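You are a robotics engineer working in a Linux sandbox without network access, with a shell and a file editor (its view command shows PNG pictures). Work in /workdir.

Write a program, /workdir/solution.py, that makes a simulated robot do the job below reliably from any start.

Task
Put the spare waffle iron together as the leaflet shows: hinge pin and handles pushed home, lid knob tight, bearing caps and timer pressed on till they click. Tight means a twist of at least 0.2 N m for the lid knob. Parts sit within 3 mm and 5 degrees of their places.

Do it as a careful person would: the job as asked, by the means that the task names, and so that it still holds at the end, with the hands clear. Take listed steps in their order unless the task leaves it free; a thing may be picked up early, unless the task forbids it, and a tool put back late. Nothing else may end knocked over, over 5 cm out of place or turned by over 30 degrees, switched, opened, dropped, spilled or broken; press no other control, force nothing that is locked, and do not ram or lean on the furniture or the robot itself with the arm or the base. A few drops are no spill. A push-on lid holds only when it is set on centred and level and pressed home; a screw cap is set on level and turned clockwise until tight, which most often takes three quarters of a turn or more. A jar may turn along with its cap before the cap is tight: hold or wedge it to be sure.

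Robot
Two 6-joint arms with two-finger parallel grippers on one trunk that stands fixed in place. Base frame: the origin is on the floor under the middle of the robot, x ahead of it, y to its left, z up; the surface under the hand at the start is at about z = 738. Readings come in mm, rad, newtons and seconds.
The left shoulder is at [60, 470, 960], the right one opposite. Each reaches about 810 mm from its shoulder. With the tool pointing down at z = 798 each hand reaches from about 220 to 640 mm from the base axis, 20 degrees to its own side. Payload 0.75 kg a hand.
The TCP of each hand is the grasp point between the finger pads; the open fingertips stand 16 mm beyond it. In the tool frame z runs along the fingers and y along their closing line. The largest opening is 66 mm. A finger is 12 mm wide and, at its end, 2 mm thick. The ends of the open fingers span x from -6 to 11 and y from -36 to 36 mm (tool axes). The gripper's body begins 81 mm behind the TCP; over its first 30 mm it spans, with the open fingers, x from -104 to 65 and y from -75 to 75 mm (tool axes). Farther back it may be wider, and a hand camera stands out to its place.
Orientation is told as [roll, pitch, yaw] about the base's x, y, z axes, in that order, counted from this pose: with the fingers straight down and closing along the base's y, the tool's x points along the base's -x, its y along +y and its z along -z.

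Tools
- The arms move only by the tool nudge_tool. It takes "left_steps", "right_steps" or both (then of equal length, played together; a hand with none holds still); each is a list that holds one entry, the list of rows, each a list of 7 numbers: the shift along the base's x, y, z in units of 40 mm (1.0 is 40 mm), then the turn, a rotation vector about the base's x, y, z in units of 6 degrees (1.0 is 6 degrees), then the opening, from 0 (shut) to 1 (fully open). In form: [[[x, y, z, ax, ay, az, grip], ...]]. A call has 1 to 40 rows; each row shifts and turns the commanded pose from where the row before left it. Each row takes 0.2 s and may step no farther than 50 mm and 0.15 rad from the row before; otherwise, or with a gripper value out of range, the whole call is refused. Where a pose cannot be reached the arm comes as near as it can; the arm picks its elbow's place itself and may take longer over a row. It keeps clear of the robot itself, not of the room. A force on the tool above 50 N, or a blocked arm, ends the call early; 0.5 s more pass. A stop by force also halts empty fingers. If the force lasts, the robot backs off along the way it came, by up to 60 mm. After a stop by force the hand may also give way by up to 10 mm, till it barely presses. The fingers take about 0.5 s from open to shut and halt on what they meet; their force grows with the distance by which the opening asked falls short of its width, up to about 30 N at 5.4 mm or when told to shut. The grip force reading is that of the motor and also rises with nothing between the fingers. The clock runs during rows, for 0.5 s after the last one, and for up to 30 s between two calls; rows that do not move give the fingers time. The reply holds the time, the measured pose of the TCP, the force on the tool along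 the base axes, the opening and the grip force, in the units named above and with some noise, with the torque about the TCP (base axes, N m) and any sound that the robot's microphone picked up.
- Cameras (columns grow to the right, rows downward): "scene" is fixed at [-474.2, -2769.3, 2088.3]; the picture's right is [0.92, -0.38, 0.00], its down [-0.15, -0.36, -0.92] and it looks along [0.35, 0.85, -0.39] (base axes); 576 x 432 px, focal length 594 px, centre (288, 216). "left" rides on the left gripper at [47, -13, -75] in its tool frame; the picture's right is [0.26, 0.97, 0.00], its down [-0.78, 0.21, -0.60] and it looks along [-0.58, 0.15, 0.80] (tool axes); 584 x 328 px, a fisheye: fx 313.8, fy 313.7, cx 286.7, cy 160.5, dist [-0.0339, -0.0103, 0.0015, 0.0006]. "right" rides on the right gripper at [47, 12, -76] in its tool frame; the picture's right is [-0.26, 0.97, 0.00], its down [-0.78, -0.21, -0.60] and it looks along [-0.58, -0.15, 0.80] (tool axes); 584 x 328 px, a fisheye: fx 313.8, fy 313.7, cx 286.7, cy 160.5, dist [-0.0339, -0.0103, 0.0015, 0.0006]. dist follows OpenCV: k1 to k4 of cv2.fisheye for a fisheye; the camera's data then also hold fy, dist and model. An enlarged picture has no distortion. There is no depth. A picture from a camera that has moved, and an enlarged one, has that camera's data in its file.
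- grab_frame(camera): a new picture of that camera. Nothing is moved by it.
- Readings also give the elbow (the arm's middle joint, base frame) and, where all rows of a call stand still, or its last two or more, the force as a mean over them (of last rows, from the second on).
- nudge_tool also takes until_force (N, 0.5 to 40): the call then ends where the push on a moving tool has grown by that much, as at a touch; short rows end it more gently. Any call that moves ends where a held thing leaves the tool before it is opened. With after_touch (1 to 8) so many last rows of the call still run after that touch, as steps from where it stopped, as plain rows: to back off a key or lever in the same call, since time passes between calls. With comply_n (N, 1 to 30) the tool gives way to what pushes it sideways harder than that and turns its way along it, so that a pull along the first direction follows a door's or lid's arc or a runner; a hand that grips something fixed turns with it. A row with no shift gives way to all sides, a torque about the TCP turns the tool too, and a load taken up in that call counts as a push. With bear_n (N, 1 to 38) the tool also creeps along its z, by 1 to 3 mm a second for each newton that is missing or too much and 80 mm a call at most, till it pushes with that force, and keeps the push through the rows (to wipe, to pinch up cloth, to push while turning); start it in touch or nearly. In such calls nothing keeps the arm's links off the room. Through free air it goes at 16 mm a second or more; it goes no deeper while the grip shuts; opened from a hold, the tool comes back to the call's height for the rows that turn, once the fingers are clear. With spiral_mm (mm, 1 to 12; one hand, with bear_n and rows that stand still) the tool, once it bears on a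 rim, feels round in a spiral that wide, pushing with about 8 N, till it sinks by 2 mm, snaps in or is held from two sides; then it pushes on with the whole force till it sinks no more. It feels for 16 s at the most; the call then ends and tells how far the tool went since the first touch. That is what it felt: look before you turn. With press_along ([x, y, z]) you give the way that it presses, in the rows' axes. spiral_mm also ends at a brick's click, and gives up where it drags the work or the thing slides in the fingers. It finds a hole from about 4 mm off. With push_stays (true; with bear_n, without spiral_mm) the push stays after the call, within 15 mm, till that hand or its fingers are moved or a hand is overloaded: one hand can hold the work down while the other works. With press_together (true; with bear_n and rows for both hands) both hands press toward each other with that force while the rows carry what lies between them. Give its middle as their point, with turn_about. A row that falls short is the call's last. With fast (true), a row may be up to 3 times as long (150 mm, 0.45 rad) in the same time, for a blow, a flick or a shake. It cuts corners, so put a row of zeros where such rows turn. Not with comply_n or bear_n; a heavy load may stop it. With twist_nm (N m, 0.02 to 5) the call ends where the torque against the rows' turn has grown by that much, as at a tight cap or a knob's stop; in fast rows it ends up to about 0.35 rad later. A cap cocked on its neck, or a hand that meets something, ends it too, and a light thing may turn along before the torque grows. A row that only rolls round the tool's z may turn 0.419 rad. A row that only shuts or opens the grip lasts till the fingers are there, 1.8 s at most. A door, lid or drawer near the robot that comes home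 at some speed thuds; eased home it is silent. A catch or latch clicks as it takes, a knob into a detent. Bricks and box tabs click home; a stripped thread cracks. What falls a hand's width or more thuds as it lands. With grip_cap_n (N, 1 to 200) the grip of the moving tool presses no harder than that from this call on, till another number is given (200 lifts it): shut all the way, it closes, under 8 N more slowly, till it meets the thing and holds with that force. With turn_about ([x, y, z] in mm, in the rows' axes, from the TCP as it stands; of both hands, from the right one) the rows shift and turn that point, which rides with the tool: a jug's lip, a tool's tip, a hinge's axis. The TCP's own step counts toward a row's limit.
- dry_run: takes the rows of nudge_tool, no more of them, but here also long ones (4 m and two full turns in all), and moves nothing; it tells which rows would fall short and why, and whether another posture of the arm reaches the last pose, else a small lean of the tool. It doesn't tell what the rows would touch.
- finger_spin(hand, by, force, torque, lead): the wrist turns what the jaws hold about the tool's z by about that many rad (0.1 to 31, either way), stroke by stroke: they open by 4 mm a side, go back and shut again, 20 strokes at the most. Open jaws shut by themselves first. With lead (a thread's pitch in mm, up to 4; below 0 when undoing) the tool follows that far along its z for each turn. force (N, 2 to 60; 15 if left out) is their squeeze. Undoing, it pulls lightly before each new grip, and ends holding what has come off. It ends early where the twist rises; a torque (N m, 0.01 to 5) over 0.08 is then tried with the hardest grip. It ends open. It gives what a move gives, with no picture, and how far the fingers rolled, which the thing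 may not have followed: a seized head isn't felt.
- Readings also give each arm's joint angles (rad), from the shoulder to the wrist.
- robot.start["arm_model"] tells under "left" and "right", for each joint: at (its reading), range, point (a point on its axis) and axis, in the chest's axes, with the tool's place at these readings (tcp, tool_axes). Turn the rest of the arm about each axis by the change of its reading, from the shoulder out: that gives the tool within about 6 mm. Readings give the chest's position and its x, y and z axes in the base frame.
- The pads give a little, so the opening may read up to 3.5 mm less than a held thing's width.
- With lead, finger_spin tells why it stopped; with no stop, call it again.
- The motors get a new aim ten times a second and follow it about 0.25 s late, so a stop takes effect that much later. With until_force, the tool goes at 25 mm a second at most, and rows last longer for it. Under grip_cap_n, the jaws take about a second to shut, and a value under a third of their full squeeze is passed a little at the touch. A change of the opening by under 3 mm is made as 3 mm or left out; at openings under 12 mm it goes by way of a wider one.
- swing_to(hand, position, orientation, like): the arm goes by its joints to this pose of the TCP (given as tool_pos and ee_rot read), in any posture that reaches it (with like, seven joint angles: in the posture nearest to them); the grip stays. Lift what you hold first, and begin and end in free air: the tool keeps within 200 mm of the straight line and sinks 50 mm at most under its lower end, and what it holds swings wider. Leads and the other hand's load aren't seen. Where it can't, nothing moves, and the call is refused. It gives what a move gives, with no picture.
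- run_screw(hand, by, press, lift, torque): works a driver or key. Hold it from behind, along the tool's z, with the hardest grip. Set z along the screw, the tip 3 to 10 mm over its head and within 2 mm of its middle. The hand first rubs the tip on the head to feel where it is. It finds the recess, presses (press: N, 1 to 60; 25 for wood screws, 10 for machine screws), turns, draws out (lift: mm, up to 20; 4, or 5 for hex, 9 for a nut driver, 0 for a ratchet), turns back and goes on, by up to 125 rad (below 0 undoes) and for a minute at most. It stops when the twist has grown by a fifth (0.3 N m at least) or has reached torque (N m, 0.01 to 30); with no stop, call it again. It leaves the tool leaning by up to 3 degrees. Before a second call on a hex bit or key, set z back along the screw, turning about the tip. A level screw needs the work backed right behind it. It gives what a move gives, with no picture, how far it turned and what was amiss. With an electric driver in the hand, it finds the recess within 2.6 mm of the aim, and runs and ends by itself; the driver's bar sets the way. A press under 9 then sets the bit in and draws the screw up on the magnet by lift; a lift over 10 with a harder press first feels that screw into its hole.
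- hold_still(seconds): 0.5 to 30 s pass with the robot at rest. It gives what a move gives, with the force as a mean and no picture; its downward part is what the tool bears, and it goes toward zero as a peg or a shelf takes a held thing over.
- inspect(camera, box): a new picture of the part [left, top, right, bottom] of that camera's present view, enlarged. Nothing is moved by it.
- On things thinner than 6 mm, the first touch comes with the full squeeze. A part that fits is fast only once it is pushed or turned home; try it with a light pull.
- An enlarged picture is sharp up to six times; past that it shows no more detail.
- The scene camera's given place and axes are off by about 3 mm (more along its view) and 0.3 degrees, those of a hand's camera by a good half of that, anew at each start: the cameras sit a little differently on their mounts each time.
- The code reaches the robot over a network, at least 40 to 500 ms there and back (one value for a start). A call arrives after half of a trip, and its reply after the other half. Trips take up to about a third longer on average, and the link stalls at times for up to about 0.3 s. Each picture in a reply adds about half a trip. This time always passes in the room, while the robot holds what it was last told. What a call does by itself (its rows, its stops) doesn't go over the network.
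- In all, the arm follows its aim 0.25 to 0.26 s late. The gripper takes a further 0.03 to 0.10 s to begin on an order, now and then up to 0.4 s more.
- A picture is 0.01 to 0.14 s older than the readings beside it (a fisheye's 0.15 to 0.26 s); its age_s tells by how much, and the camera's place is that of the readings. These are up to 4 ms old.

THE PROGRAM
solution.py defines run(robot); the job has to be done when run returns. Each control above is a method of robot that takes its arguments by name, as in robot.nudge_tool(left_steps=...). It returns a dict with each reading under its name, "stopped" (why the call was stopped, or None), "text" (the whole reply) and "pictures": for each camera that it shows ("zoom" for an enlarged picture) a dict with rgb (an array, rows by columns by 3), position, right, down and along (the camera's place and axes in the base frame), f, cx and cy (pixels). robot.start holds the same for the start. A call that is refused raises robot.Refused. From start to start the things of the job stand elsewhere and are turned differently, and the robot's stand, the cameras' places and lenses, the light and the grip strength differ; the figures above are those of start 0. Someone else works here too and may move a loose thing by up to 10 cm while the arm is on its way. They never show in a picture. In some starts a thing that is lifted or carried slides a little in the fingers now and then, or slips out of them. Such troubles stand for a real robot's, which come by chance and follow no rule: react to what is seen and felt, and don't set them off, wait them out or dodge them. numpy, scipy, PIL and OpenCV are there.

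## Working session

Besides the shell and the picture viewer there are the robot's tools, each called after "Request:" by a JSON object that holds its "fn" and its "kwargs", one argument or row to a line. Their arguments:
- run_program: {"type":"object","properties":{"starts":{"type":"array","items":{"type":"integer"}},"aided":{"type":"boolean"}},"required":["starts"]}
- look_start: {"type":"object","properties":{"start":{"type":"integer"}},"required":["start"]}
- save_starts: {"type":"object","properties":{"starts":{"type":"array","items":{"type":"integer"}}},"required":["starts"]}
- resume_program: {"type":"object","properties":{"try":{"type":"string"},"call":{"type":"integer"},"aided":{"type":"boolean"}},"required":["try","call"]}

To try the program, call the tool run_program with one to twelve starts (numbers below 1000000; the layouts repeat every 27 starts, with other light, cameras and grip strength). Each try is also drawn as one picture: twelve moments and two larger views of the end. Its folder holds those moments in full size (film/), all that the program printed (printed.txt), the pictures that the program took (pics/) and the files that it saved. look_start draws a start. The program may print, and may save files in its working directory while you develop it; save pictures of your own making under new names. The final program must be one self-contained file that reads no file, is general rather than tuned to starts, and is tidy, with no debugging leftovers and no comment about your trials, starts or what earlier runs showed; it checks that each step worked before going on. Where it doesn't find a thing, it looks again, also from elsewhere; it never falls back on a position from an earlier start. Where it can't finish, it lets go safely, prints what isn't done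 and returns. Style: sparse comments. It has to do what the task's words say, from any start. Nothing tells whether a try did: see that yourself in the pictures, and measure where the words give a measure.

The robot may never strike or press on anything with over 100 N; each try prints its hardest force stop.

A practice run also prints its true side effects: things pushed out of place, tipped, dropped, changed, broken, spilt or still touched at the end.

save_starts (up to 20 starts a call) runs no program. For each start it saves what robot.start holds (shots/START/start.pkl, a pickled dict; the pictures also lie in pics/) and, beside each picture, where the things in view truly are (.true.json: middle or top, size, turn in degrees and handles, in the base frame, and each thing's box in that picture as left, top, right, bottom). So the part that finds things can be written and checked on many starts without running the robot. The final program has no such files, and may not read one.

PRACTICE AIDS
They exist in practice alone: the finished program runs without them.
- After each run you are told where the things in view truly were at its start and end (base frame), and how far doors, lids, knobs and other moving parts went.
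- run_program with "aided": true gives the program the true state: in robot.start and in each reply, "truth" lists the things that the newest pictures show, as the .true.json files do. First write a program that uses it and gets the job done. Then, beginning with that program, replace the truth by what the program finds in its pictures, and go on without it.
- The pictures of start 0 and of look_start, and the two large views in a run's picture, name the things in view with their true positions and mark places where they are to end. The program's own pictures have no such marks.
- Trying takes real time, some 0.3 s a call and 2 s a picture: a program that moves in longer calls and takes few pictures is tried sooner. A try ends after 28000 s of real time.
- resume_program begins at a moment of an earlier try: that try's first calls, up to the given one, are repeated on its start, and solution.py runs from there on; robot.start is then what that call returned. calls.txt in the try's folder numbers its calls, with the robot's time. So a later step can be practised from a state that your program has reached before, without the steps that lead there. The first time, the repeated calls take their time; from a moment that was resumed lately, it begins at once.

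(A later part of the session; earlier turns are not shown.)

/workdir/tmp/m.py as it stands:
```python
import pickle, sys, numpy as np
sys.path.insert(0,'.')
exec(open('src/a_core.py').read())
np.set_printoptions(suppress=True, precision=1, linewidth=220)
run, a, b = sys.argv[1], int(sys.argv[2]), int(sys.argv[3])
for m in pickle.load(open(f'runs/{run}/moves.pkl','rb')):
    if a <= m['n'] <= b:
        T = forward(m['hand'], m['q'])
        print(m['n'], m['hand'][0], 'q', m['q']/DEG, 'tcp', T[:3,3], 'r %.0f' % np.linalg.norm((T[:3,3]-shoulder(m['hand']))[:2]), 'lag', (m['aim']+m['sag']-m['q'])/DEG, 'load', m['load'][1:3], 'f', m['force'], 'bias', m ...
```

```bash
cd /workdir && grep -E "bearing block|^####|TROUBLE|== take" runs/044_start14/out.txt | grep -v " try " | cut -c1-170 | awk '/== take|####|TROUBLE|LOST/ || 1' | tail -95
```

```text
=== look right [ 400. -560.  736.] turn 0 c30 cpu 7 ['eared grid', 'bossed grid', 'lid', 'housing', 'drip pan', 'bearing block', 'handle', 'hinge pin', 'timer', 'bearing 
=== look right [ 690. -620.  737.] turn 0 c38 cpu 19 ['eared grid', 'bossed grid', 'housing', 'drip pan', 'bearing block', 'handle', 'hinge pin', 'bearing cap', 'lid knob
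=== look right [ 640. -360.  736.] turn 0 c49 cpu 31 ['eared grid', 'bossed grid', 'housing', 'bearing block', 'handle', 'hinge pin', 'bearing cap', 'lid knob']
=== look right [ 590. -150.  736.] turn 0 c53 cpu 42 ['eared grid', 'bossed grid', 'housing', 'bearing block', 'handle', 'hinge pin', 'bearing cap', 'lid knob']
    v56 r bearing block ok  m0.76 n260 s 0.6 d(-1.3 -0.0 0.1 | -0.0 0.0 4.6) err [ 1.26 -2.1   1.4 ] -1.0
    v57 r bearing block ok  m0.78 n304 s 0.1 d(2.0 0.4 -0.0 | -0.0 -0.0 1.6) err [ 2.37 -1.49  1.38] -0.2
    v63 r bearing block ok  m0.74 n 65 s 5.3 d(0.9 0.9 -0.5 | 0.0 0.0 0.1) err [-1.27 -0.32  1.31] -0.8
    v63 r bearing block ok  m0.70 n 65 s 3.7 d(-0.6 0.5 -0.5 | -0.1 0.1 0.2) err [-0.27  0.22  1.49] 0.0
    v68 r bearing block ok  m0.75 n 71 s 2.4 d(0.3 0.1 0.2 | -0.0 -0.0 0.0) err [-1.61 -0.1   1.07] -0.8
    v68 r bearing block ok  m0.74 n 69 s 0.3 d(-0.0 -0.2 0.1 | 0.0 -0.0 0.0) err [-0.51  0.82  1.05] 0.0
    v71 r bearing block ok  m0.66 n 21 s 3.1 d(-0.2 0.2 -0.6 | -0.0 0.1 -0.0) err [-0.51  1.19  0.92] 0.0
    v75 r bearing block ok  m0.81 n 84 s 1.5 d(0.2 -0.1 -0.2 | -0.0 0.0 0.0) err [-1.55  0.65  1.15] -0.6
    v75 r bearing block ok  m0.75 n 81 s 0.7 d(0.0 0.1 -0.1 | -0.0 0.0 0.0) err [-0.77  1.4   1.13] 0.1
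    v80 r bearing block ok  m0.72 n 71 s 4.4 d(0.3 -0.1 0.4 | -0.1 0.0 0.4) err [-3.48  0.28  1.19] -0.3
    v88 l bearing block ok  m0.72 n 16 s 2.2 d(0.3 0.2 -0.2 | -0.0 -0.0 0.1) err [-3.33  0.61  1.29] 0.3
    v90 l bearing block ok  m0.66 n 53 s 2.6 d(0.2 0.4 -0.7 | 0.0 -0.0 -0.0) err [-3.08 -0.36  1.15] 0.1
#### attempt done=0 table c103 t242 cpu69
== take housing left c103 r 407 tilt 0 slant 0
== take handle right c127 r 349 tilt 0 slant 0
== take hinge pin right c150 r 309 tilt 0 slant 0
== take timer right c172 r 370 tilt 0 slant 0
== take lid knob right c196 r 321 tilt 10 slant 0
    v198 r bearing block ok  m0.85 n 69 s 0.6 d(-0.2 0.0 0.0 | -0.0 0.0 -0.1) err [-4.16 -1.47  1.02] -0.5
    v198 r bearing block ok  m0.86 n 27 s 2.0 d(-0.1 -0.4 0.0 | -0.0 -0.0 0.0) err [-3.24 -0.46  0.91] 0.2
== take bearing block right c220 r 476 tilt 0 slant 0
    v223 r bearing block ok  m0.78 n194 s 0.5 d(-1.0 -1.1 0.3 | -0.0 -0.0 -0.2) err [-3.02 -0.3   0.95] -0.6
    v223 r bearing block ok  m0.72 n123 s 3.6 d(0.6 -0.8 -0.2 | 0.0 0.0 -0.0) err [-3.02 -0.3   0.79] 0.3
    v230 r bearing block ok  m0.82 n182 s 0.1 d(-0.4 0.0 -0.2 | -0.1 0.1 -0.1) err [-3.76 -0.99  1.1 ] -1.0
    v233 r bearing block ok  m0.83 n182 s 0.1 d(-0.0 0.2 -0.2 | 0.3 -0.2 -0.0) err [-7.73 -0.49  0.54] -0.3
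    v242 r bearing block ok  m0.76 n201 s 0.1 d(0.5 0.3 0.2 | 0.0 0.0 0.1) err [-7.55 -0.34  0.94] -0.1
== take bearing cap right c242 r 459 tilt 0 slant 0
    v244 r bearing block ok  m0.76 n152 s 0.4 d(0.1 0.0 0.2 | -0.0 0.0 -0.1) err [-3.04 -0.2   0.83] 0.3
    v267 r bearing block ok  m0.82 n193 s 1.4 d(-0.0 0.2 0.3 | 0.1 0.0 0.0) err [-7.66 -0.33  0.97] -0.1
== take bearing block right c267 r 525 tilt 0 slant 0
    v269 r bearing block ok  m0.75 n192 s 0.2 d(0.1 -0.3 0.4 | -0.0 -0.0 -0.4) err [-2.76 -0.11  0.81] -0.1
    v276 r bearing block ok  m0.82 n186 s 0.8 d(1.0 -0.2 0.3 | -0.2 -0.3 -0.1) err [-4.3  -1.59 -1.59] 0.1
    v279 r bearing block ok  m0.84 n186 s 0.0 d(0.1 -0.1 -0.2 | -0.0 0.1 -0.1) err [-7.66 -1.3   1.06] -0.7
    v288 r bearing block ok  m0.73 n199 s 0.4 d(-0.8 -1.3 0.4 | -0.0 -0.0 -0.0) err [-7.56 -1.13  0.87] -0.4
== take bearing cap right c288 r 462 tilt 0 slant 0
    v313 r bearing block ok  m0.86 n 20 s 0.4 d(-0.2 0.0 -0.0 | -0.0 -0.0 -0.0) err [-7.37 -0.12  0.85] -0.1
    v313 r bearing block ok  m0.75 n168 s 1.0 d(-0.2 -0.4 -0.0 | -0.0 0.0 0.1) err [-7.37 -1.37  0.8 ] -0.3
#### attempt done=0 drip pan c363 t757 cpu107
== take drip pan right c363 r 561 tilt 0 slant 0
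    v366 r bearing block ok  m0.84 n 31 s 0.6 d(0.2 -0.1 0.2 | 0.0 -0.0 0.0) err [-7.35 -0.1   1.01] -0.0
TROUBLE c408 Trouble('the drip pan does not sit in its place') | <lambda> do_step fit_pan insist
== take drip pan right c410 r 413 tilt 3 slant 0
#### attempt done=1 bearing block c443 t913 cpu124
== take bearing block right c443 r 363 tilt 10 slant 0
    v446 r bearing block ok  m0.73 n193 s 2.7 d(0.1 0.0 0.2 | 0.0 0.1 -0.1) err [-7.51 -0.06  1.  ] -0.1
    v446 r bearing block ok  m0.78 n142 s 1.3 d(-0.2 -0.3 0.2 | -0.0 -0.0 -0.2) err [-7.58 -1.62  0.93] -0.5
    v453 r bearing block ok  m0.85 n184 s 0.1 d(-0.4 0.1 -0.0 | 0.1 0.2 0.2) err [-7.46 -0.47  0.66] -0.6
    v458 r bearing block ok  m0.85 n199 s 0.1 d(-0.1 0.0 0.1 | 0.1 -0.1 0.0) err [-1.93  0.54  1.82] -0.3
    v459 l bearing block ok  m0.75 n243 s 1.1 d(0.4 -0.1 -0.2 | -0.6 0.0 0.1) err [-2.05  0.3   1.72] -0.2
    v464 r bearing block ok  m0.83 n199 s 0.3 d(0.1 0.1 0.3 | 0.2 -0.0 -0.1) err [-1.83  0.53  1.29] -0.3
    v465 l bearing block ok  m0.79 n236 s 1.2 d(0.4 0.1 -0.1 | -0.3 -0.2 0.1) err [-1.75  0.86  1.05] -0.3
    v476 r bearing block ok  m0.83 n192 s 0.1 d(-0.0 0.1 0.3 | 0.3 0.1 -0.1) err [-1.68  1.07  1.19] -0.1
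    v477 l bearing block ok  m0.76 n158 s 1.2 d(-0.2 -0.1 -0.2 | -0.6 0.2 0.1) err [-1.62  0.86  0.97] -0.1
   REPORT c477 bearing block vs seat (-0.4 -0.1 -0.1 | -0.3 0.2 0.2) truth [377.0, 20.0, 848.0] z[827.0, 868.0] yaw -100.0
    v482 r bearing block ok  m0.77 n237 s 0.7 d(-0.0 -0.4 2.3 | -0.4 0.8 0.2) err [-1.17  0.17  2.98] -0.2
    v483 l bearing block ok  m0.83 n247 s 3.6 d(-0.1 0.2 -2.0 | -0.3 -0.5 0.1) err [-1.41  0.12  1.05] -0.1
   REPORT c483 bearing block vs seat (-0.2 -0.2 0.0 | -0.6 0.4 0.2) truth [377.0, 21.0, 847.0] z[827.0, 867.0] yaw -100.0
#### attempt done=2 bearing block c483 t991 cpu131
== take bearing block right c483 r 461 tilt 0 slant 0
    v486 r bearing block BAD m0.05 n194 s 5.2 d(-4.1 3.7 0.0 | 0.0 0.0 1.5) err [-54.54  25.37   0.72] 1.5
    v486 r bearing block BAD m0.29 n173 s16.1 d(28.9 6.1 -0.7 | 0.0 -0.0 9.2) err [-54.54  25.37   0.72] 1.5
    v486 r bearing block BAD m0.32 n171 s 9.0 d(32.3 6.7 -1.8 | 0.1 -0.0 5.3) err [-54.54  25.37   0.72] 1.5
LOST c486 bearing block
TROUBLE c486 Trouble('the bearing block is not where it was') | <lambda> do_step fit_block plug_in install fetch take take reach_for sight
    v488 r bearing block ok  m0.74 n 53 s 0.3 d(-0.0 0.0 -0.1 | -0.0 0.1 0.0) err [-2.   -0.94  1.01] 0.0
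=== look right [ 401. -775.  756.] turn 0 c488 cpu 133 ['bearing block']
    v493 r bearing block ok  m0.74 n300 s 0.2 d(-0.3 -1.0 -0.3 | -1.1 0.0 0.0) err [  8.23 -14.72  12.56] 0.0
    v495 r bearing block ok  m0.80 n 92 s 5.4 d(0.0 0.2 0.9 | -0.1 0.0 0.0) err [  7.96 -14.39  12.58] 0.1
TROUBLE c504 Trouble('no way to move the bearing block') | <lambda> do_step fit_block plug_in install fetch park shift_to
    v506 r bearing block ok  m0.74 n 54 s 0.7 d(-0.0 -0.1 0.0 | 0.1 0.1 -0.1) err [-1.95 -1.24  0.98] 0.0
TROUBLE c506 Trouble('no way to move the bearing block') | <lambda> do_step fit_block plug_in install fetch park shift_to
    v508 r bearing block ok  m0.76 n 57 s 0.6 d(0.1 -0.1 0.1 | 0.2 0.1 -0.1) err [-2.62 -1.36  1.  ] 0.0
TROUBLE c508 Trouble('no way to move the bearing block') | <lambda> do_step fit_block plug_in install fetch park shift_to
    v510 r bearing block ok  m0.74 n 67 s 0.4 d(-0.1 -0.4 0.0 | 0.0 0.0 -0.0) err [-1.98 -0.29  0.99] -0.2
TROUBLE c510 Trouble('no way to move the bearing block') | <lambda> do_step fit_block plug_in install fetch park shift_to
<run_path>.Trouble: no way to move the bearing block
JUDGE bearing block  [ 0.09  1.08 -0.  ] yaw 0.0 height 40.0
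JUDGE bearing block  [300.09   1.08  -0.  ] yaw 0.0 height 40.0
```

```bash
cd /workdir && rm -f tmp/a.png; python vv.py 044_start14 2 1.0 446 486 493 495; cat vv.py | head -20
```

```text
4
import sys,glob,cv2,numpy as np
d=sys.argv[1]; fs=sorted(glob.glob(f'runs/{d}/v*.jpg')); cols=int(sys.argv[2]); k=float(sys.argv[3])
if len(sys.argv)>4:
    sel=[]
    for a in sys.argv[4:]:
        lo,hi=(a.split('-')+[a])[:2]; sel+=[f for f in fs if int(lo)<=int(f[-8:-4])<=int(hi)]
    fs=sel
ims=[cv2.imread(f) for f in fs]; ims=[cv2.resize(i,None,fx=k,fy=k,interpolation=cv2.INTER_AREA if k<1 else cv2.INTER_CUBIC) for i in ims]
rows=[]
for i in range(0,len(ims),cols):
    r=ims[i:i+cols]; h=max(x.shape[0] for x in r); w=max(x.shape[1] for x in ims)
    M=np.zeros((h,w*cols,3),np.uint8)
    for j,x in enumerate(r): M[:x.shape[0],j*w:j*w+x.shape[1]]=x
    rows.append(M)
cv2.imwrite('tmp/a.png',np.vstack(rows)); print(len(ims))
```

View /workdir/tmp/a.png

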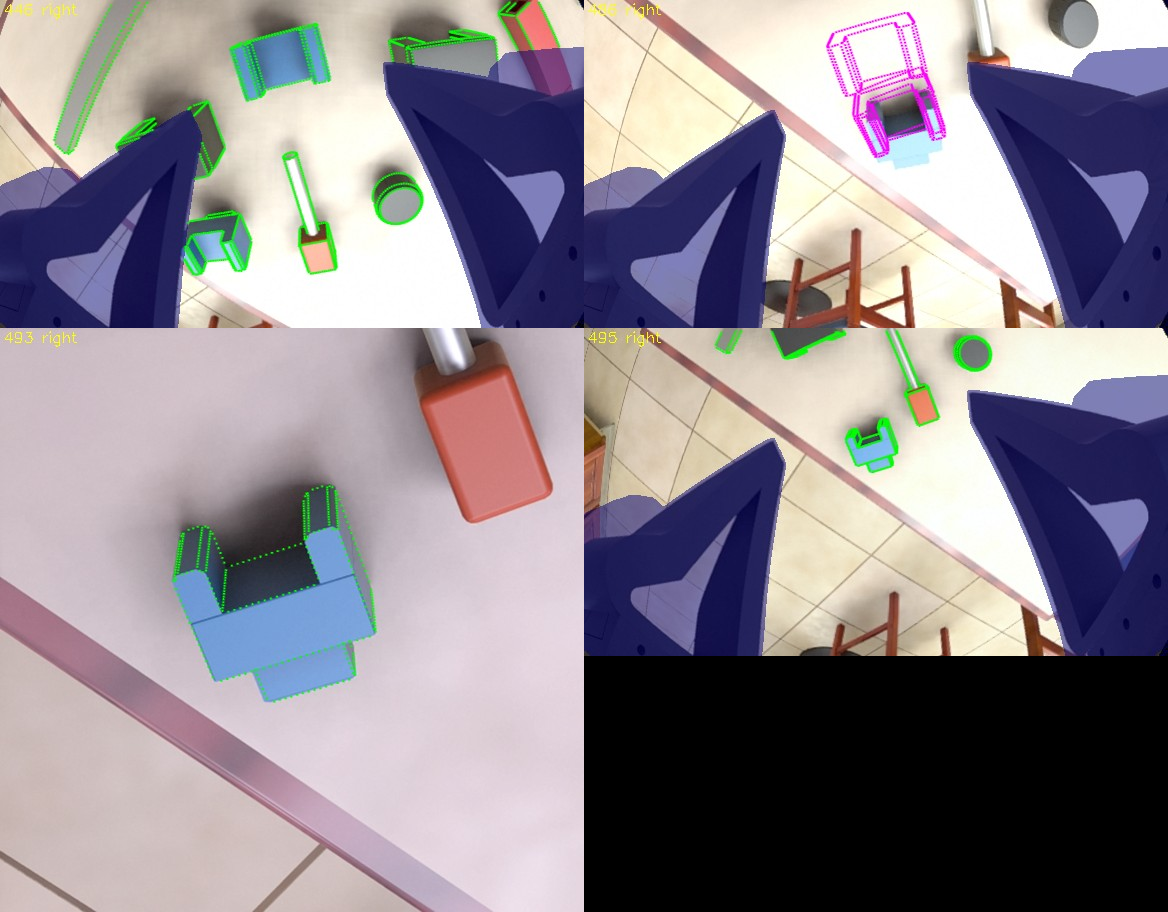

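```bash
cd /workdir && sed -n '/attempt done=8/,$p' runs/044_start17/out.txt | grep -E " lid |^####|TROUBLE|== take|!!|held w|=== look" | cut -c1-200 | head -90
```

```text
#### attempt done=8 bossed grid c793 t1402 cpu188
   !! call 813 nudge_tool {'stopped': 'stopped in row 9 (left hand): the arm was blocked; the commanded pose is now the measured one'}
   !! call 832 nudge_tool {'stopped': 'stopped in row 9 (left hand): the arm was blocked; the commanded pose is now the measured one'}
   !! call 851 nudge_tool {'stopped': 'stopped in row 10 (left hand): the arm was blocked; the commanded pose is now the measured one'}
== take bossed grid left c858 r 654 tilt 30 slant 0
   held w21.4 (-1.4 0.1 -0.1 | 0.2 -1.5 -0.1)
#### attempt done=9 lid c897 t1574 cpu205
   !! call 906 nudge_tool {'stopped': 'stopped in row 8 (left hand): the force on the tool passed its limit at 50 N (the readings are from after the stop); the commanded pose is now the measured one'}
   !! call 922 nudge_tool {'stopped': 'stopped in row 8 (left hand): the force on the tool passed its limit at 50 N (the readings are from after the stop); the commanded pose is now the measured one'}
   !! call 939 nudge_tool {'stopped': 'stopped in row 8 (left hand): the force on the tool passed its limit at 50 N (the readings are from after the stop); the commanded pose is now the measured one'}
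== take lid right c946 r 412 tilt 0 slant 0
    v948 r lid           ok  m0.70 n270 s 2.4 d(0.9 -0.1 0.8 | 0.1 0.0 -0.0) err [ 8.02 -3.61  1.59] -0.3
    v955 r lid           ok  m0.69 n193 s 0.4 d(0.5 0.5 0.3 | 0.2 -0.0 -0.3) err [ 7.78 -4.15  2.34] -0.7
   held w23.7 (-0.4 -0.0 -0.3 | 0.2 0.2 0.3)
   !! call 956 nudge_tool {'stopped': 'stopped in row 40 (right hand): the arm was blocked; the commanded pose is now the measured one'}
   !! call 959 nudge_tool {'heard': 'pop, pop'}
    v961 r lid           BAD m0.25 n209 s11.5 d(-3.7 -0.1 3.8 | 0.6 3.5 0.8) err [13.86 12.93 67.32] -3.8
    v961 r lid           BAD m0.30 n198 s14.1 d(-2.1 3.0 7.9 | 5.8 1.0 1.8) err [13.86 12.93 67.32] -3.8
    v961 r lid           ok  m0.72 n181 s 6.8 d(31.9 -3.0 -12.0 | -1.6 -22.3 4.2) err [  7.08 -18.8   56.58] -0.4
    v962 l lid           ok  m0.75 n160 s 2.4 d(-0.5 -0.1 -0.8 | 0.3 -0.2 0.3) err [  7.   -18.86  56.  ] -0.2
   !! call 963 nudge_tool {'stopped': 'stopped in row 5 (right hand): the held thing left the tool; the commanded pose is now the measured one'}
TROUBLE c963 Trouble('the lid slipped out') | <lambda> do_step fit_lid install line_up make_way travel send send
=== look right [ 317. -121.  766.] turn 0 c966 cpu 216 ['lid']
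      try v968 lid           r0.57 no   m0.57 n131 s 9.9 tint 1.00 sh[0.5  0.5  1.   0.98] f[0.49 0.69 0.63 0.59] at [ 500. -272.]  true lid 13 mm -1 deg
=== look right [ 400. -560.  743.] turn 0 c968 cpu 218 ['lid']
      try v970 lid           r0.68 no   m0.57 n156 s 6.8 tint 1.00 sh[0.24 0.42 0.78 0.64] f[0.23 0.2  0.76 0.83] at [ 309. -824.]  true lid knob 99 mm 172 deg
      try v970 lid           r0.40 no   m0.37 n111 s 0.1 tint 1.00 sh[0.   0.67 1.   0.69] f[0.   0.22 0.51 0.58] at [ 477. -842.]  true hinge pin 139 mm -25 deg
      try v970 lid           r0.36 no   m0.37 n136 s 4.5 tint 1.00 sh[0.   0.69 1.   0.7 ] f[0.   0.17 0.53 0.54] at [ 300. -840.]  true lid knob 116 mm -95 deg
      try v970 lid           r0.40 no   m0.37 n111 s 0.1 tint 1.00 sh[0.   0.67 1.   0.69] f[0.   0.22 0.51 0.58] at [ 477. -842.]  true hinge pin 139 mm -25 deg
=== look right [ 690. -620.  743.] turn 0 c970 cpu 219 ['lid']
      try v972 lid           r0.50 no   m0.49 n140 s 1.5 tint 1.00 sh[0.04 0.65 0.71 0.42] f[0.38 0.34 0.63 0.56] at [ 336. -774.]  true lid knob 51 mm -1 deg
      try v972 lid           r0.45 no   m0.39 n155 s 1.2 tint 1.00 sh[0.01 0.86 1.   0.7 ] f[0.7  0.24 0.56 0.67] at [ 588. -844.]  true hinge pin 226 mm 155 deg
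      try v972 lid           r0.45 no   m0.39 n155 s 1.2 tint 1.00 sh[0.01 0.86 1.   0.7 ] f[0.72 0.22 0.55 0.67] at [ 588. -844.]  true hinge pin 226 mm 155 deg
=== look right [ 640. -360.  743.] turn 0 c972 cpu 220 ['lid']
      try v974 lid           r0.41 no   m0.43 n184 s 3.9 tint 1.00 sh[0.68 0.64 0.92 1.  ] f[0.59 0.31 0.44 0.5 ] at [ 505. -263.]  true lid 19 mm 3 deg
      try v974 lid           r0.33 no   m0.39 n187 s 1.9 tint 1.00 sh[0.68 0.64 0.9  1.  ] f[0.3  0.43 0.37 0.35] at [ 492. -272.]  true lid 6 mm 7 deg
=== look right [ 590. -150.  743.] turn 0 c974 cpu 221 ['lid']
      try v976 lid           r0.63 no   m0.59 n187 s 7.9 tint 1.00 sh[0.98 0.64 0.42 0.5 ] f[0.67 0.37 0.65 0.69] at [ 499. -267.]  true lid 11 mm -1 deg
      try v976 lid           r0.56 no   m0.56 n191 s 1.3 tint 1.00 sh[0.26 0.96 0.39 0.11] f[0.81 0.44 0.5  0.2 ] at [ 497. -267.]  true lid 10 mm 84 deg
=== look right [ 380. -260.  743.] turn 0 c976 cpu 222 ['lid']
    v978 r lid knob      ok  m0.81 n 27 s 0.1 d(0.0 -0.1 0.1 | -0.0 -0.0 -0.0) err [ 7.21 -3.63  1.61] -0.0
      try v978 lid           r0.67 no   m0.57 n177 s 3.7 tint 1.00 sh[0.41 0.62 1.   0.77] f[0.22 0.4  0.75 0.79] at [ 268. -164.]  true bearing block 95 mm -174 deg
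      try v978 lid           r0.58 no   m0.59 n149 s 2.7 tint 1.00 sh[1.   1.   0.65 0.66] f[0.63 0.57 0.54 0.52] at [ 501. -266.]  true lid 14 mm -1 deg
      try v978 lid           r0.38 no   m0.54 n148 s 3.2 tint 1.00 sh[0.69 1.   0.5  0.23] f[0.65 0.5  0.38 0.12] at [ 501. -265.]  true lid 14 mm 59 deg
      try v978 lid           r0.59 no   m0.59 n149 s 2.6 tint 1.00 sh[1.   1.   0.65 0.66] f[0.64 0.57 0.54 0.53] at [ 500. -266.]  true lid 14 mm -1 deg
      try v978 lid           r0.38 no   m0.54 n148 s 3.2 tint 1.00 sh[0.69 1.   0.5  0.23] f[0.65 0.49 0.38 0.12] at [ 501. -265.]  true lid 14 mm 58 deg
=== look right [380. -80. 743.] turn 0 c978 cpu 224 ['lid']
      try v980 lid           r0.53 no   m0.59 n150 s23.1 tint 1.00 sh[0.16 0.88 1.   0.79] f[0.59 0.69 0.56 0.59] at [ 500. -274.]  true lid 14 mm -1 deg
      try v980 lid           r0.52 no   m0.58 n150 s22.7 tint 1.00 sh[0.17 0.88 1.   0.79] f[0.59 0.68 0.56 0.59] at [ 500. -274.]  true lid 14 mm -1 deg
      try v980 lid           r0.52 no   m0.58 n150 s23.7 tint 1.00 sh[0.16 0.88 1.   0.79] f[0.6  0.69 0.56 0.59] at [ 500. -274.]  true lid 14 mm -1 deg
=== look left [400. 260. 743.] turn 0 c981 cpu 226 ['lid']
      try v983 lid           r0.47 no   m0.43 n159 s 8.0 tint 1.00 sh[0.23 0.93 0.76 0.49] f[0.35 0.3  0.55 0.67] at [493. 443.]  true bearing block 390 mm 96 deg
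=== look left [680. 380. 743.] turn 0 c983 cpu 227 ['lid']
      try v985 lid           r0.35 no   m0.36 n 98 s 1.6 tint 1.00 sh[0.31 0.7  1.   0.68] f[0.14 0.21 0.53 0.5 ] at [840. 161.]  true bearing block 494 mm -91 deg
=== look left [630. 140. 743.] turn 0 c985 cpu 227 ['lid']
      try v987 lid           r0.42 no   m0.38 n163 s 1.3 tint 1.00 sh[0.   0.87 0.97 0.67] f[0.   0.31 0.48 0.61] at [493. 433.]  true bearing block 380 mm -82 deg
=== look left [560. -80. 743.] turn 0 c987 cpu 228 ['lid']
      try v989 lid           r0.47 no   m0.51 n 88 s 0.5 tint 1.00 sh[0.04 0.63 0.96 0.68] f[0.89 0.49 0.45 0.41] at [ 498. -280.]  true lid 16 mm 49 deg
=== look left [380. -20. 743.] turn 0 c989 cpu 230 ['lid']
      try v991 lid           r0.38 no   m0.38 n101 s 2.8 tint 1.00 sh[0.51 0.6  1.   0.9 ] f[0.31 0.25 0.53 0.55] at [ 517. -243.]  true lid 40 mm -3 deg
=== look right [ 400. -560.  743.] turn 1 c992 cpu 231 ['lid']
      try v994 lid           r0.39 no   m0.35 n158 s 1.4 tint 1.00 sh[0.08 0.93 0.82 0.53] f[0.45 0.13 0.56 0.62] at [ 270. -804.]  true lid knob 91 mm -97 deg
      try v994 lid           r0.37 no   m0.35 n104 s 2.1 tint 1.00 sh[0.1  0.78 1.   0.69] f[0.22 0.24 0.51 0.58] at [ 505. -828.]  true hinge pin 149 mm -30 deg
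      try v994 lid           r0.37 no   m0.36 n104 s 1.6 tint 1.00 sh[0.1  0.78 1.   0.69] f[0.29 0.23 0.49 0.56] at [ 504. -830.]  true hinge pin 149 mm -29 deg
=== look right [ 690. -620.  743.] turn 1 c994 cpu 232 ['lid']
      try v996 lid           r0.45 no   m0.44 n145 s 1.9 tint 1.00 sh[0.81 0.11 0.67 0.94] f[0.29 0.07 0.62 0.54] at [ 724. -844.]  true handle 327 mm -9 deg
      try v996 lid           r0.38 no   m0.34 n162 s 1.8 tint 1.00 sh[0.   0.79 1.   0.7 ] f[0.   0.07 0.57 0.62] at [ 621. -844.]  true hinge pin 256 mm 154 deg
      try v996 lid           r0.38 no   m0.34 n162 s 0.8 tint 1.00 sh[0.   0.78 1.   0.7 ] f[0.   0.07 0.56 0.62] at [ 621. -844.]  true hinge pin 255 mm 155 deg
=== look right [ 640. -360.  743.] turn 1 c996 cpu 233 ['lid']
      try v998 lid           r0.62 no   m0.54 n173 s11.0 tint 1.00 sh[0.63 0.56 0.18 0.34] f[0.73 0.31 0.68 0.81] at [ 499. -263.]  true lid 13 mm -0 deg
=== look right [ 590. -150.  743.] turn 1 c998 cpu 234 ['lid']
      try v1000 lid           r0.64 no   m0.57 n200 s 5.0 tint 1.00 sh[0.93 0.62 0.3  0.41] f[0.67 0.38 0.61 0.72] at [ 499. -268.]  true lid 12 mm -1 deg
      try v1000 lid           r0.32 no   m0.50 n198 s 1.7 tint 1.00 sh[0.25 0.9  0.62 0.36] f[0.74 0.44 0.27 0.07] at [ 497. -267.]  true lid 10 mm 81 deg
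=== look right [ 482. -329.  766.] turn 1 c1000 cpu 236 ['lid']
    v1002 r lid knob      ok  m0.77 n 31 s 0.1 d(0.1 0.1 -0.0 | 0.0 0.0 -0.0) err [ 7.18 -3.6   1.65] 0.0
      try v1002 lid           r0.64 GOOD m0.60 n135 s 2.7 tint 1.00 sh[1.   0.83 0.99 0.99] f[0.64 0.56 0.59 0.63] at [ 500. -264.]  true lid 14 mm -1 deg
    v1002 r lid           ok  m0.60 n135 s 2.7 d(3.3 1.1 0.2 | -0.0 0.0 -0.7) err [13.08  4.26 11.79] -0.6
=== look right [ 483. -325.  766.] turn 1 c1002 cpu 237 []
    v1004 r lid knob      ok  m0.78 n 32 s 0.4 d(0.1 0.2 -0.1 | 0.0 0.0 -0.0) err [ 7.2  -3.62  1.65] -0.0
    v1004 r lid           ok  m0.57 n154 s 8.3 d(1.3 -0.1 0.4 | 0.0 0.1 -0.1) err [12.77  3.43 11.81] -0.7
   !! call 1016 nudge_tool {'stopped': 'stopped in row 7 (left hand): the force on the tool passed its limit at 50 N (the readings are from after the stop); the commanded pose is now the measured one'
   !! call 1033 nudge_tool {'stopped': 'stopped in row 8 (left hand): the force on the tool passed its limit at 50 N (the readings are from after the stop); the commanded pose is now the measured one'
   !! call 1048 nudge_tool {'stopped': 'stopped in row 8 (left hand): the force on the tool passed its limit at 50 N (the readings are from after the stop); the commanded pose is now the measured one'
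== take lid right c1055 r 457 tilt 0 slant 0
    v1057 r lid           ok  m0.45 n282 s 3.4 d(-2.5 -1.4 0.7 | -0.0 0.0 1.5) err [12.18  6.26 11.89] 0.8
    v1067 r lid           BAD m0.48 n199 s25.2 d(9.6 2.5 -4.1 | 0.9 -7.3 -1.4) err [10.81  9.86 16.17] 2.4
    v1067 r lid           ok  m0.73 n186 s21.1 d(16.0 1.3 1.1 | -0.2 -7.7 -1.9) err [ 7.72 -5.45 16.66] 0.5
   held w23.7 (8.8 -0.2 2.0 | -0.1 7.9 1.8)
   !! call 1068 nudge_tool {'stopped': 'stopped in row 20 (right hand): the held thing left the tool; the commanded pose is now the measured one'}
TROUBLE c1068 Trouble('the lid slipped out') | <lambda> do_step fit_lid install line_up make_way travel send send
```

View /workdir/runs/044_start17/film.png

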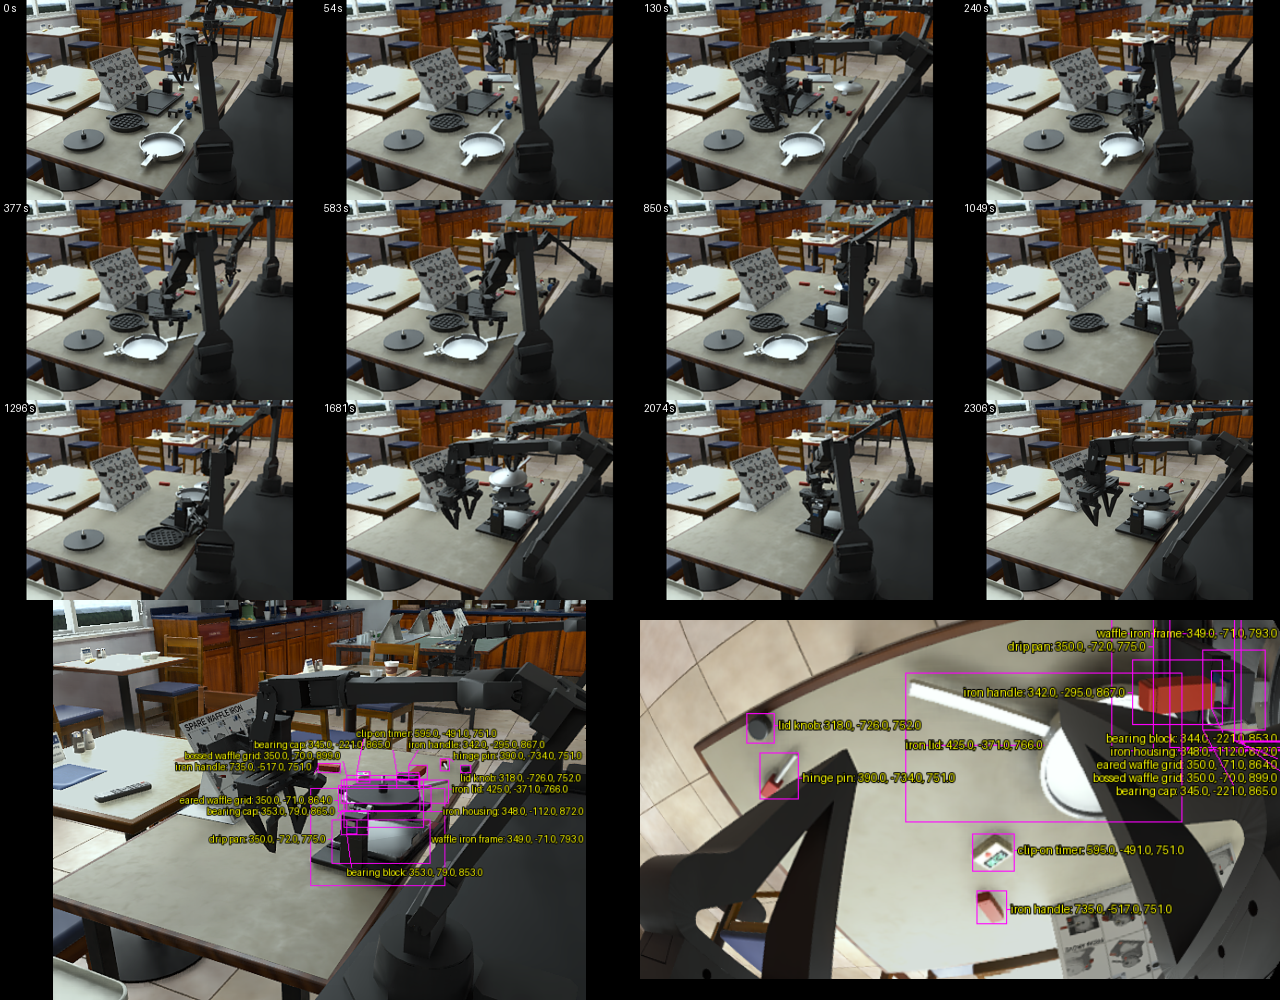

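```bash
cd /workdir && awk '/attempt done=8/{f=1} f' runs/044_start17/out.txt | grep -E "adv|frame|!!" | head -32 | cut -c1-220; python tmp/m.py 044_start17 953 964 | cut -c1-250; ls runs/044_start17/film | head -20; grep -n -E "^ *(95[4-9]|96[0-3])\b" runs/044_start17/calls.txt | cut -c1-200
```

```text
    v795 l frame         ok  m0.75 n258 s13.1 d(0.3 -0.8 -0.2 | -0.1 -0.2 -0.1) err [ 8.01 -2.51  1.26] -0.2
      adv c801 l F0.0 left 4.6 off (0.9 -0.5 4.7 | -0.6 -0.1 0.1) w65.9 f[-2.  3.  3.] dq[ 0.3  1.   0.1 -0.4 -0.4  0.4]
      adv c802 l F0.0 left 1.5 off (0.3 0.2 1.5 | -0.2 -0.5 0.0) w65.9 f[-1.  2.  3.] dq[ 0.2  1.   0.4  0.2 -0.1  0.1]
      adv c803 l F0.0 left -0.3 off (-1.4 -0.0 -0.2 | -0.1 0.2 -0.1) w65.9 f[-8.  9.  2.] dq[ 0.1  0.8  0.1 -0.1 -0.4  0.2]
      adv c805 l F8.0 left 26.4 off (-13.8 -24.3 1.0 | -2.3 -0.0 0.5) w56.1 f[ 16. -38. -13.] dq[-3.4 -1.6  2.4 -1.5  1.1 -2.1]
    v806 l frame         ok  m0.73 n198 s 8.0 d(0.4 6.9 -0.6 | -0.1 0.1 2.8) err [ 9.85 -0.97  1.2 ] 1.5
      adv c807 l F8.0 left 18.2 off (-13.6 -16.1 2.0 | -1.4 -0.1 0.2) w56.3 f[ 13. -38. -12.] dq[-4.2 -1.1  1.8 -1.8  1.6 -2.8]
    v808 l frame         ok  m0.70 n209 s 8.4 d(1.6 2.6 -0.9 | -0.0 0.1 1.1) err [10.01 -0.5   1.22] 1.5
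      adv c809 l F8.0 left 17.6 off (-13.5 -15.4 3.5 | -1.1 -0.0 -0.8) w56.5 f[  8. -35. -11.] dq[-5.3 -1.   2.1 -2.1  1.4 -2.9]
    v810 l frame         ok  m0.70 n215 s 5.2 d(2.0 0.1 -0.7 | -0.0 0.1 0.1) err [ 9.77 -0.88  1.19] 1.6
      adv c811 l F8.0 left 17.2 off (-15.5 -14.7 4.7 | -0.9 0.1 -1.3) w56.5 f[  8. -39.  -8.] dq[-6.5 -0.5  2.  -2.5  1.3 -3. ]
    v812 l frame         ok  m0.70 n221 s 5.8 d(1.7 -2.2 -0.6 | 0.0 0.1 -0.8) err [8.8  0.07 1.17] 0.8
   !! call 813 nudge_tool {'stopped': 'stopped in row 9 (left hand): the arm was blocked; the commanded pose is now the measured one'}
      adv c813 l F8.0 left 23.6 off (-19.9 -20.4 4.7 | -0.9 0.2 -1.8) w56.7 f[-4.  6. -3.] dq[-4.3 -0.1  1.5 -1.7  1.1 -2.6]
    v820 l frame         ok  m0.80 n171 s 7.2 d(0.6 0.1 -0.3 | -0.0 -0.3 -0.1) err [ 7.05 -1.65  1.35] 0.3
    v822 l frame         ok  m0.76 n257 s 7.9 d(0.2 -0.6 -0.2 | -0.0 -0.2 -0.3) err [ 7.03 -2.05  1.34] 0.2
      adv c826 l F0.0 left -0.4 off (-0.5 1.4 -0.6 | 0.4 0.2 -0.2) w65.9 f[-6.  8.  2.] dq[ 0.1  0.9 -0.3  0.5 -0.2 -0.2]
      adv c828 l F8.0 left 34.9 off (-25.1 -24.2 0.3 | -0.9 1.0 -0.3) w56.1 f[ -3. -19.  -7.] dq[-5.  -0.6  0.5 -1.4  0.5 -2.9]
    v829 l frame         ok  m0.70 n213 s 5.2 d(0.7 -2.1 0.2 | -0.0 -0.2 -0.7) err [ 5.01 -2.25  1.36] -0.4
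      adv c830 l F8.0 left 35.1 off (-26.0 -23.7 0.3 | -0.8 1.0 -0.4) w56.1 f[ -5. -23. -10.] dq[-6.9 -0.7  0.6 -2.3  0.6 -4.2]
    v831 l frame         ok  m0.72 n209 s10.1 d(-1.7 5.2 -0.6 | -0.0 0.1 2.1) err [ 9.78 -0.6   1.36] 1.6
   !! call 832 nudge_tool {'stopped': 'stopped in row 9 (left hand): the arm was blocked; the commanded pose is now the measured one'}
      adv c832 l F8.0 left 34.4 off (-23.8 -24.8 0.3 | -1.0 0.9 -0.7) w56.1 f[-5.  7. -2.] dq[-3.7  0.2  0.1 -1.1  0.4 -2.8]
    v839 l frame         ok  m0.78 n205 s 6.1 d(0.5 -0.4 -0.1 | -0.1 -0.3 -0.3) err [ 6.6  -1.88  1.33] 0.2
    v841 l frame         ok  m0.78 n249 s 5.2 d(0.3 -0.2 0.0 | 0.1 -0.2 -0.2) err [ 6.95 -2.11  1.33] 0.3
      adv c845 l F0.0 left -0.4 off (-0.5 0.6 -0.5 | 0.0 0.2 0.1) w65.9 f[-5.  7.  3.] dq[ 0.3  1.  -0.4 -0.2  0.1  0.2]
      adv c847 l F8.0 left 34.9 off (-25.2 -24.1 0.2 | -0.9 0.7 -0.6) w55.9 f[ -2. -19. -10.] dq[-5.  -0.7  0.6 -1.2  0.6 -2.8]
    v848 l frame         ok  m0.66 n210 s 4.5 d(0.8 -2.5 0.7 | 0.1 -0.1 -0.7) err [ 4.44 -2.52  1.45] -0.3
      adv c849 l F8.0 left 29.3 off (-21.8 -19.6 0.3 | -0.7 0.4 -1.7) w55.9 f[ -7. -18. -13.] dq[-6.3 -0.6  0.2 -1.8  0.7 -2.5]
    v850 l frame         ok  m0.71 n208 s 6.5 d(-1.5 2.9 -0.4 | 0.0 0.1 1.1) err [ 9.38 -1.1   1.46] 1.8
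   !! call 851 nudge_tool {'stopped': 'stopped in row 10 (left hand): the arm was blocked; the commanded pose is now the measured one'}
      adv c851 l F8.0 left 31.6 off (-22.2 -22.6 0.3 | -0.9 0.5 -1.7) w55.9 f[-4.  6. -3.] dq[-3.3  0.1  0.1 -0.9  0.4 -1.8]
953 r q [ -18.5   27.2  106.2   -3.9   48.2 -114.8] tcp [ 438.9 -607.7  793.8] r 403 lag [ 0.8  0.  -0.8 -0.4  3.4  1.5] load [6.8 2.8] f [ 3.8 -0.3  6.3] bias [0.4 1.2]
954 r q [ -18.5   23.5  105.7   -4.2   52.6 -114.5] tcp [ 436.5 -608.1  822.1] r 401 lag [ 0.6 -1.2 -2.   0.   3.9  0.8] load [8.8 4.2] f [  1.4  -0.2 -13.2] bias [0.4 1.2]
956 r q [ 43.   19.6  77.4  -7.8  86.2 -39.9] tcp [ 402.9 -187.   988.3] r 445 lag [ 0.7 -0.4 -1.6 -0.1  3.7  0.9] load [9.7 5.5] f [4.4 4.3 3. ] bias [0.4 1.6]
957 l q [ -1.7 -25.8 123.2  -2.9  84.7  -4. ] tcp [ 273.5  486.2 1018.4] r 214 lag [ 1.2 -1.  -1.  -1.   0.7  1.2] load [2.2 3.8] f [ 6.3 -0.5  3.1] bias [ 0.3 -0.2]
959 r q [ 45.5  19.6  72.8  -6.7  89.6 -36.5] tcp [ 392.  -165.2 1011.3] r 451 lag [ 6.8  2.2  1.5  3.5 -1.2  0.5] load [9.8 5.6] f [  9.6 -18.6  18.6] bias [0.4 1.6]
960 l q [ 62.4  -4.8 119.2  -5.6  35.1  18.1] tcp [260.1 112.1 968.4] r 410 lag [ 0.5 -0.  -1.6 -2.7  1.   2.5] load [4.7 3.9] f [-3.8  6.5 -0. ] bias [0.6 1. ]
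00_0s.png
01_54s.png
02_130s.png
03_240s.png
04_377s.png
05_583s.png
06_850s.png
07_1049s.png
08_1296s.png
09_1681s.png
10_2074s.png
11_2306s.png
954:954 1662.4 s nudge_tool
955:955 1662.5 s grab_frame
956:956 1672.1 s nudge_tool
957:957 1681.2 s nudge_tool
958:958 1682.3 s swing_to
959:959 1685.3 s nudge_tool
960:960 1691.0 s nudge_tool
961:961 1691.1 s grab_frame
962:962 1691.8 s grab_frame
963:963 1694.2 s nudge_tool
```

```bash
cd /workdir && for s in 1 7 9 12 6 10 22 19 17; do echo "--- $s"; awk '/attempt done=8/{f=1} /attempt done=10/{f=0} f' runs/044_start$s/out.txt | grep -E "adv.*F8.0 |!!|####|== take|TROUBLE" | sed -E 's/.*adv (c[0-9]+) . F8.0 left ([-0-9.]+).* f(\[[^]]*\]).*/\2\3/; s/.*!! call ([0-9]+).*(blocked|passed its limit|heard.*|left the tool).*/ !\1 \2/; s/#### attempt (done=[0-9]+).*/\n\1/; s/TROUBLE (c[0-9]+).*/T\1/; s/\. */ /g; s/  */ /g' | tr '\n' ' ' | sed 's/done=/\ndone=/g' | cut -c1-520; echo; done
```

```text
--- 1
 
done=8 9 4[ 8 -21 -3 ] 9 2[ 8 -19 -5 ] -1 2[ 5 -14 -3 ] 5 5[ 6 -16 -4 ] 6 6[ 6 -18 -2 ] 6 3[-6 -5 1 ] 5 8[-13 1 3 ] == take bossed grid left c1014 r 621 tilt 30 slant 0  !1026 passed its limit  !1029 passed its limit Tc1029 == take bossed grid left c1045 r 585 tilt 20 slant 0  !1061 passed its limit  !1064 passed its limit  !1069 passed its limit  
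done=9 2 0[-12 19 3 ] 3 3[-13 21 3 ] 1 4[-13 23 1 ] == take lid right c1100 r 375 tilt 0 slant 0 

--- 7
 
done=8 3 1[ 10 -17 -5 ] 4 5[ 9 -16 -5 ] 1 8[ 9 -16 -4 ] == take bossed grid left c855 r 672 tilt 30 slant 0  
done=9 0 1[-8 14 1 ] 1 1[-10 18 1 ] == take lid right c909 r 356 tilt 0 slant 0 

--- 9
 
done=8 10 8[ 10 -20 -4 ] 11 2[ 9 -23 -4 ] 9 4[ 6 -21 -4 ] 5 2[-14 2 4 ] == take bossed grid left c820 r 651 tilt 30 slant 0  !833 passed its limit Tc833 Tc849 == take bossed grid left c857 r 580 tilt 20 slant 0  
done=9 11 9[-12 25 8 ] 5 8[-10 22 5 ] 10 1[-11 29 6 ] 7 2[-7 27 6 ] 5 5[ 6 11 1 ] == take lid right c917 r 290 tilt 0 slant 0 

--- 12
 
done=8 9 4[ 12 -22 -7 ] 10 5[ 10 -22 -8 ] 6 0[ 11 -22 -7 ] 6 3[-13 -2 0 ] 5 0[-12 -3 1 ] == take bossed grid left c805 r 610 tilt 30 slant 0  
done=9 13 1[-16 27 8 ] 6 7[-16 28 6 ] 5 5[-16 29 6 ] == take lid right c858 r 360 tilt 0 slant 0  !870 heard': 'pop'} Tc874 12 5[-15 27 11 ] 7 1[-10 22 7 ] 6 9[13 0 3 ] 7 1[15 -0 2 ] 7 1[15 2 1 ] 7 2[ 3 17 1 ] -11 5[ 4 7 -3 ] 11 5[ 16 -28 -8 ] 5 4[ 4 -14 -9 ] == take lid right c933 r 359 tilt 0 slant 0 

--- 6
 
done=8 14 0[ 12 -25 -5 ] 7 5[ 11 -24 -5 ] 7 9[ 9 -22 -6 ] 10 5[ 8 -23 -3 ] 9 3[-18 1 4 ] 8 9[-19 -0 5 ] -0 9[-10 -7 7 ] == take bossed grid left c765 r 659 tilt 30 slant 0  !776 passed its limit  !779 passed its limit Tc779  !781 passed its limit == take bossed grid left c798 r 585 tilt 20 slant 0  
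done=9 20 8[-13 27 8 ] 3 2[-7 19 4 ] 9 3[-12 27 2 ] 16 8[-6 27 4 ] 15 2[ 2 20 7 ]  !862 blocked 15 9[20 4 5 ] 28 1[22 -8 -3 ] 25 7[ 6 12 -1 ] 6 6[15 -3 -1 ] 10 3[ 21 -10 -6 ] 13 2[ 25 -14 -7 ] 10 2[ 26 -14 -8 ] 9 4[ 27 -15 -7 ] -11 2[ 8 5 -4 ] == take lid right c899 r 317 tilt 0 slant 0 

--- 10
 
done=8 3 9[ 9 -17 -5 ] 3 4[ 8 -16 -4 ] 3 3[ 8 -16 -2 ] == take bossed grid left c920 r 616 tilt 20 slant 0  
done=9 2 6[-8 15 3 ] 3 8[-9 18 4 ] -0 2[-9 18 2 ] == take lid right c979 r 357 tilt 0 slant 0  !990 heard': 'pop'} 

--- 22
 
done=8 9 3[ 8 -19 -7 ] 9 1[ 8 -21 -7 ] 7 6[ 6 -19 -9 ] 7 3[-10 -4 1 ] 6 0[-15 0 2 ] 5 7[-12 -4 5 ] == take bossed grid left c823 r 591 tilt 30 slant 0  
done=9 15 1[-13 27 11 ] 2 8[-13 24 4 ] 7 5[-12 27 5 ] 6 5[-11 28 5 ] 4 8[-3 20 10 ] == take lid right c888 r 312 tilt 0 slant 0  !896 left the tool Tc896 == take lid right c908 r 312 tilt 0 slant 0 

--- 19
 
done=8 21 4[ 20 -38 -10 ] 15 5[ 18 -37 -12 ] 12 4[ 15 -36 -11 ] 13 5[ 12 -35 -10 ] 16 1[ 8 -34 -9 ]  !859 blocked 23 6[-2 4 0 ] 34 0[-17 -2 1 ] 31 6[-22 -2 -0 ]  !879 blocked 34 4[-2 2 -0 ] 31 5[-19 -1 -0 ] 31 6[-20 -4 1 ]  !898 blocked 28 4[-18 -10 0 ] == take bossed grid left c905 r 688 tilt 30 slant 0  !922 passed its limit Tc922 27 8[-19 1 -2 ] 26 3[-18 -3 -2 ] 24 7[-18 -7 0 ]  !956 blocked 25 9[-3 2 -1 ] 25 8[-21 4 3 ] 25 8[-18 -3 4 ] 25 3[-19 -7 3 ]  !977 blocked 24 4[-1 1 -1 ] 24 7[-16 -0 4 ] 24 3[-22 1 1 ] 
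done=9  !1118 passed its limit 34 4[ 9 -8 6 ]  !1133 passed its limit 34 1[ 8 -8 5 ]  !1150 passed its limit 34 1[ 9 -7 6 ] == take lid right c1157 r 438 tilt 20 slant 0  !1174 blocked 

--- 17
 
done=8 26 4[ 16 -38 -13 ] 18 2[ 13 -38 -12 ] 17 6[ 8 -35 -11 ] 17 2[ 8 -39 -8 ]  !813 blocked 23 6[-4 6 -3 ] 34 9[ -3 -19 -7 ] 35 1[ -5 -23 -10 ]  !832 blocked 34 4[-5 7 -2 ] 34 9[ -2 -19 -10 ] 29 3[ -7 -18 -13 ]  !851 blocked 31 6[-4 6 -3 ] == take bossed grid left c858 r 654 tilt 30 slant 0  
done=9  !906 passed its limit 27 3[ 6 -8 3 ]  !922 passed its limit 26 2[ 7 -8 3 ]  !939 passed its limit 27 9[ 8 -9 3 ] == take lid right c946 r 412 tilt 0 slant 0  !956 blocked  !959 heard': 'pop, pop'}  !963 left the tool Tc963  !1016 passed its limit 29 0[ 4 -6 3 ]  !1033 passed its limit 26 9[ 8 -9 1 ]  !1048 passed its limit 27 3[ 8 -10 1 ] == take lid right c1055 r 457 tilt 0 slant 0  !1068 left the tool Tc1068  !1124 passed its limit 27 8[ 5 -8 2 ]  !1142 passed its limit 27 8[ 9 -12 -0 ]  !1157 passed its 
```

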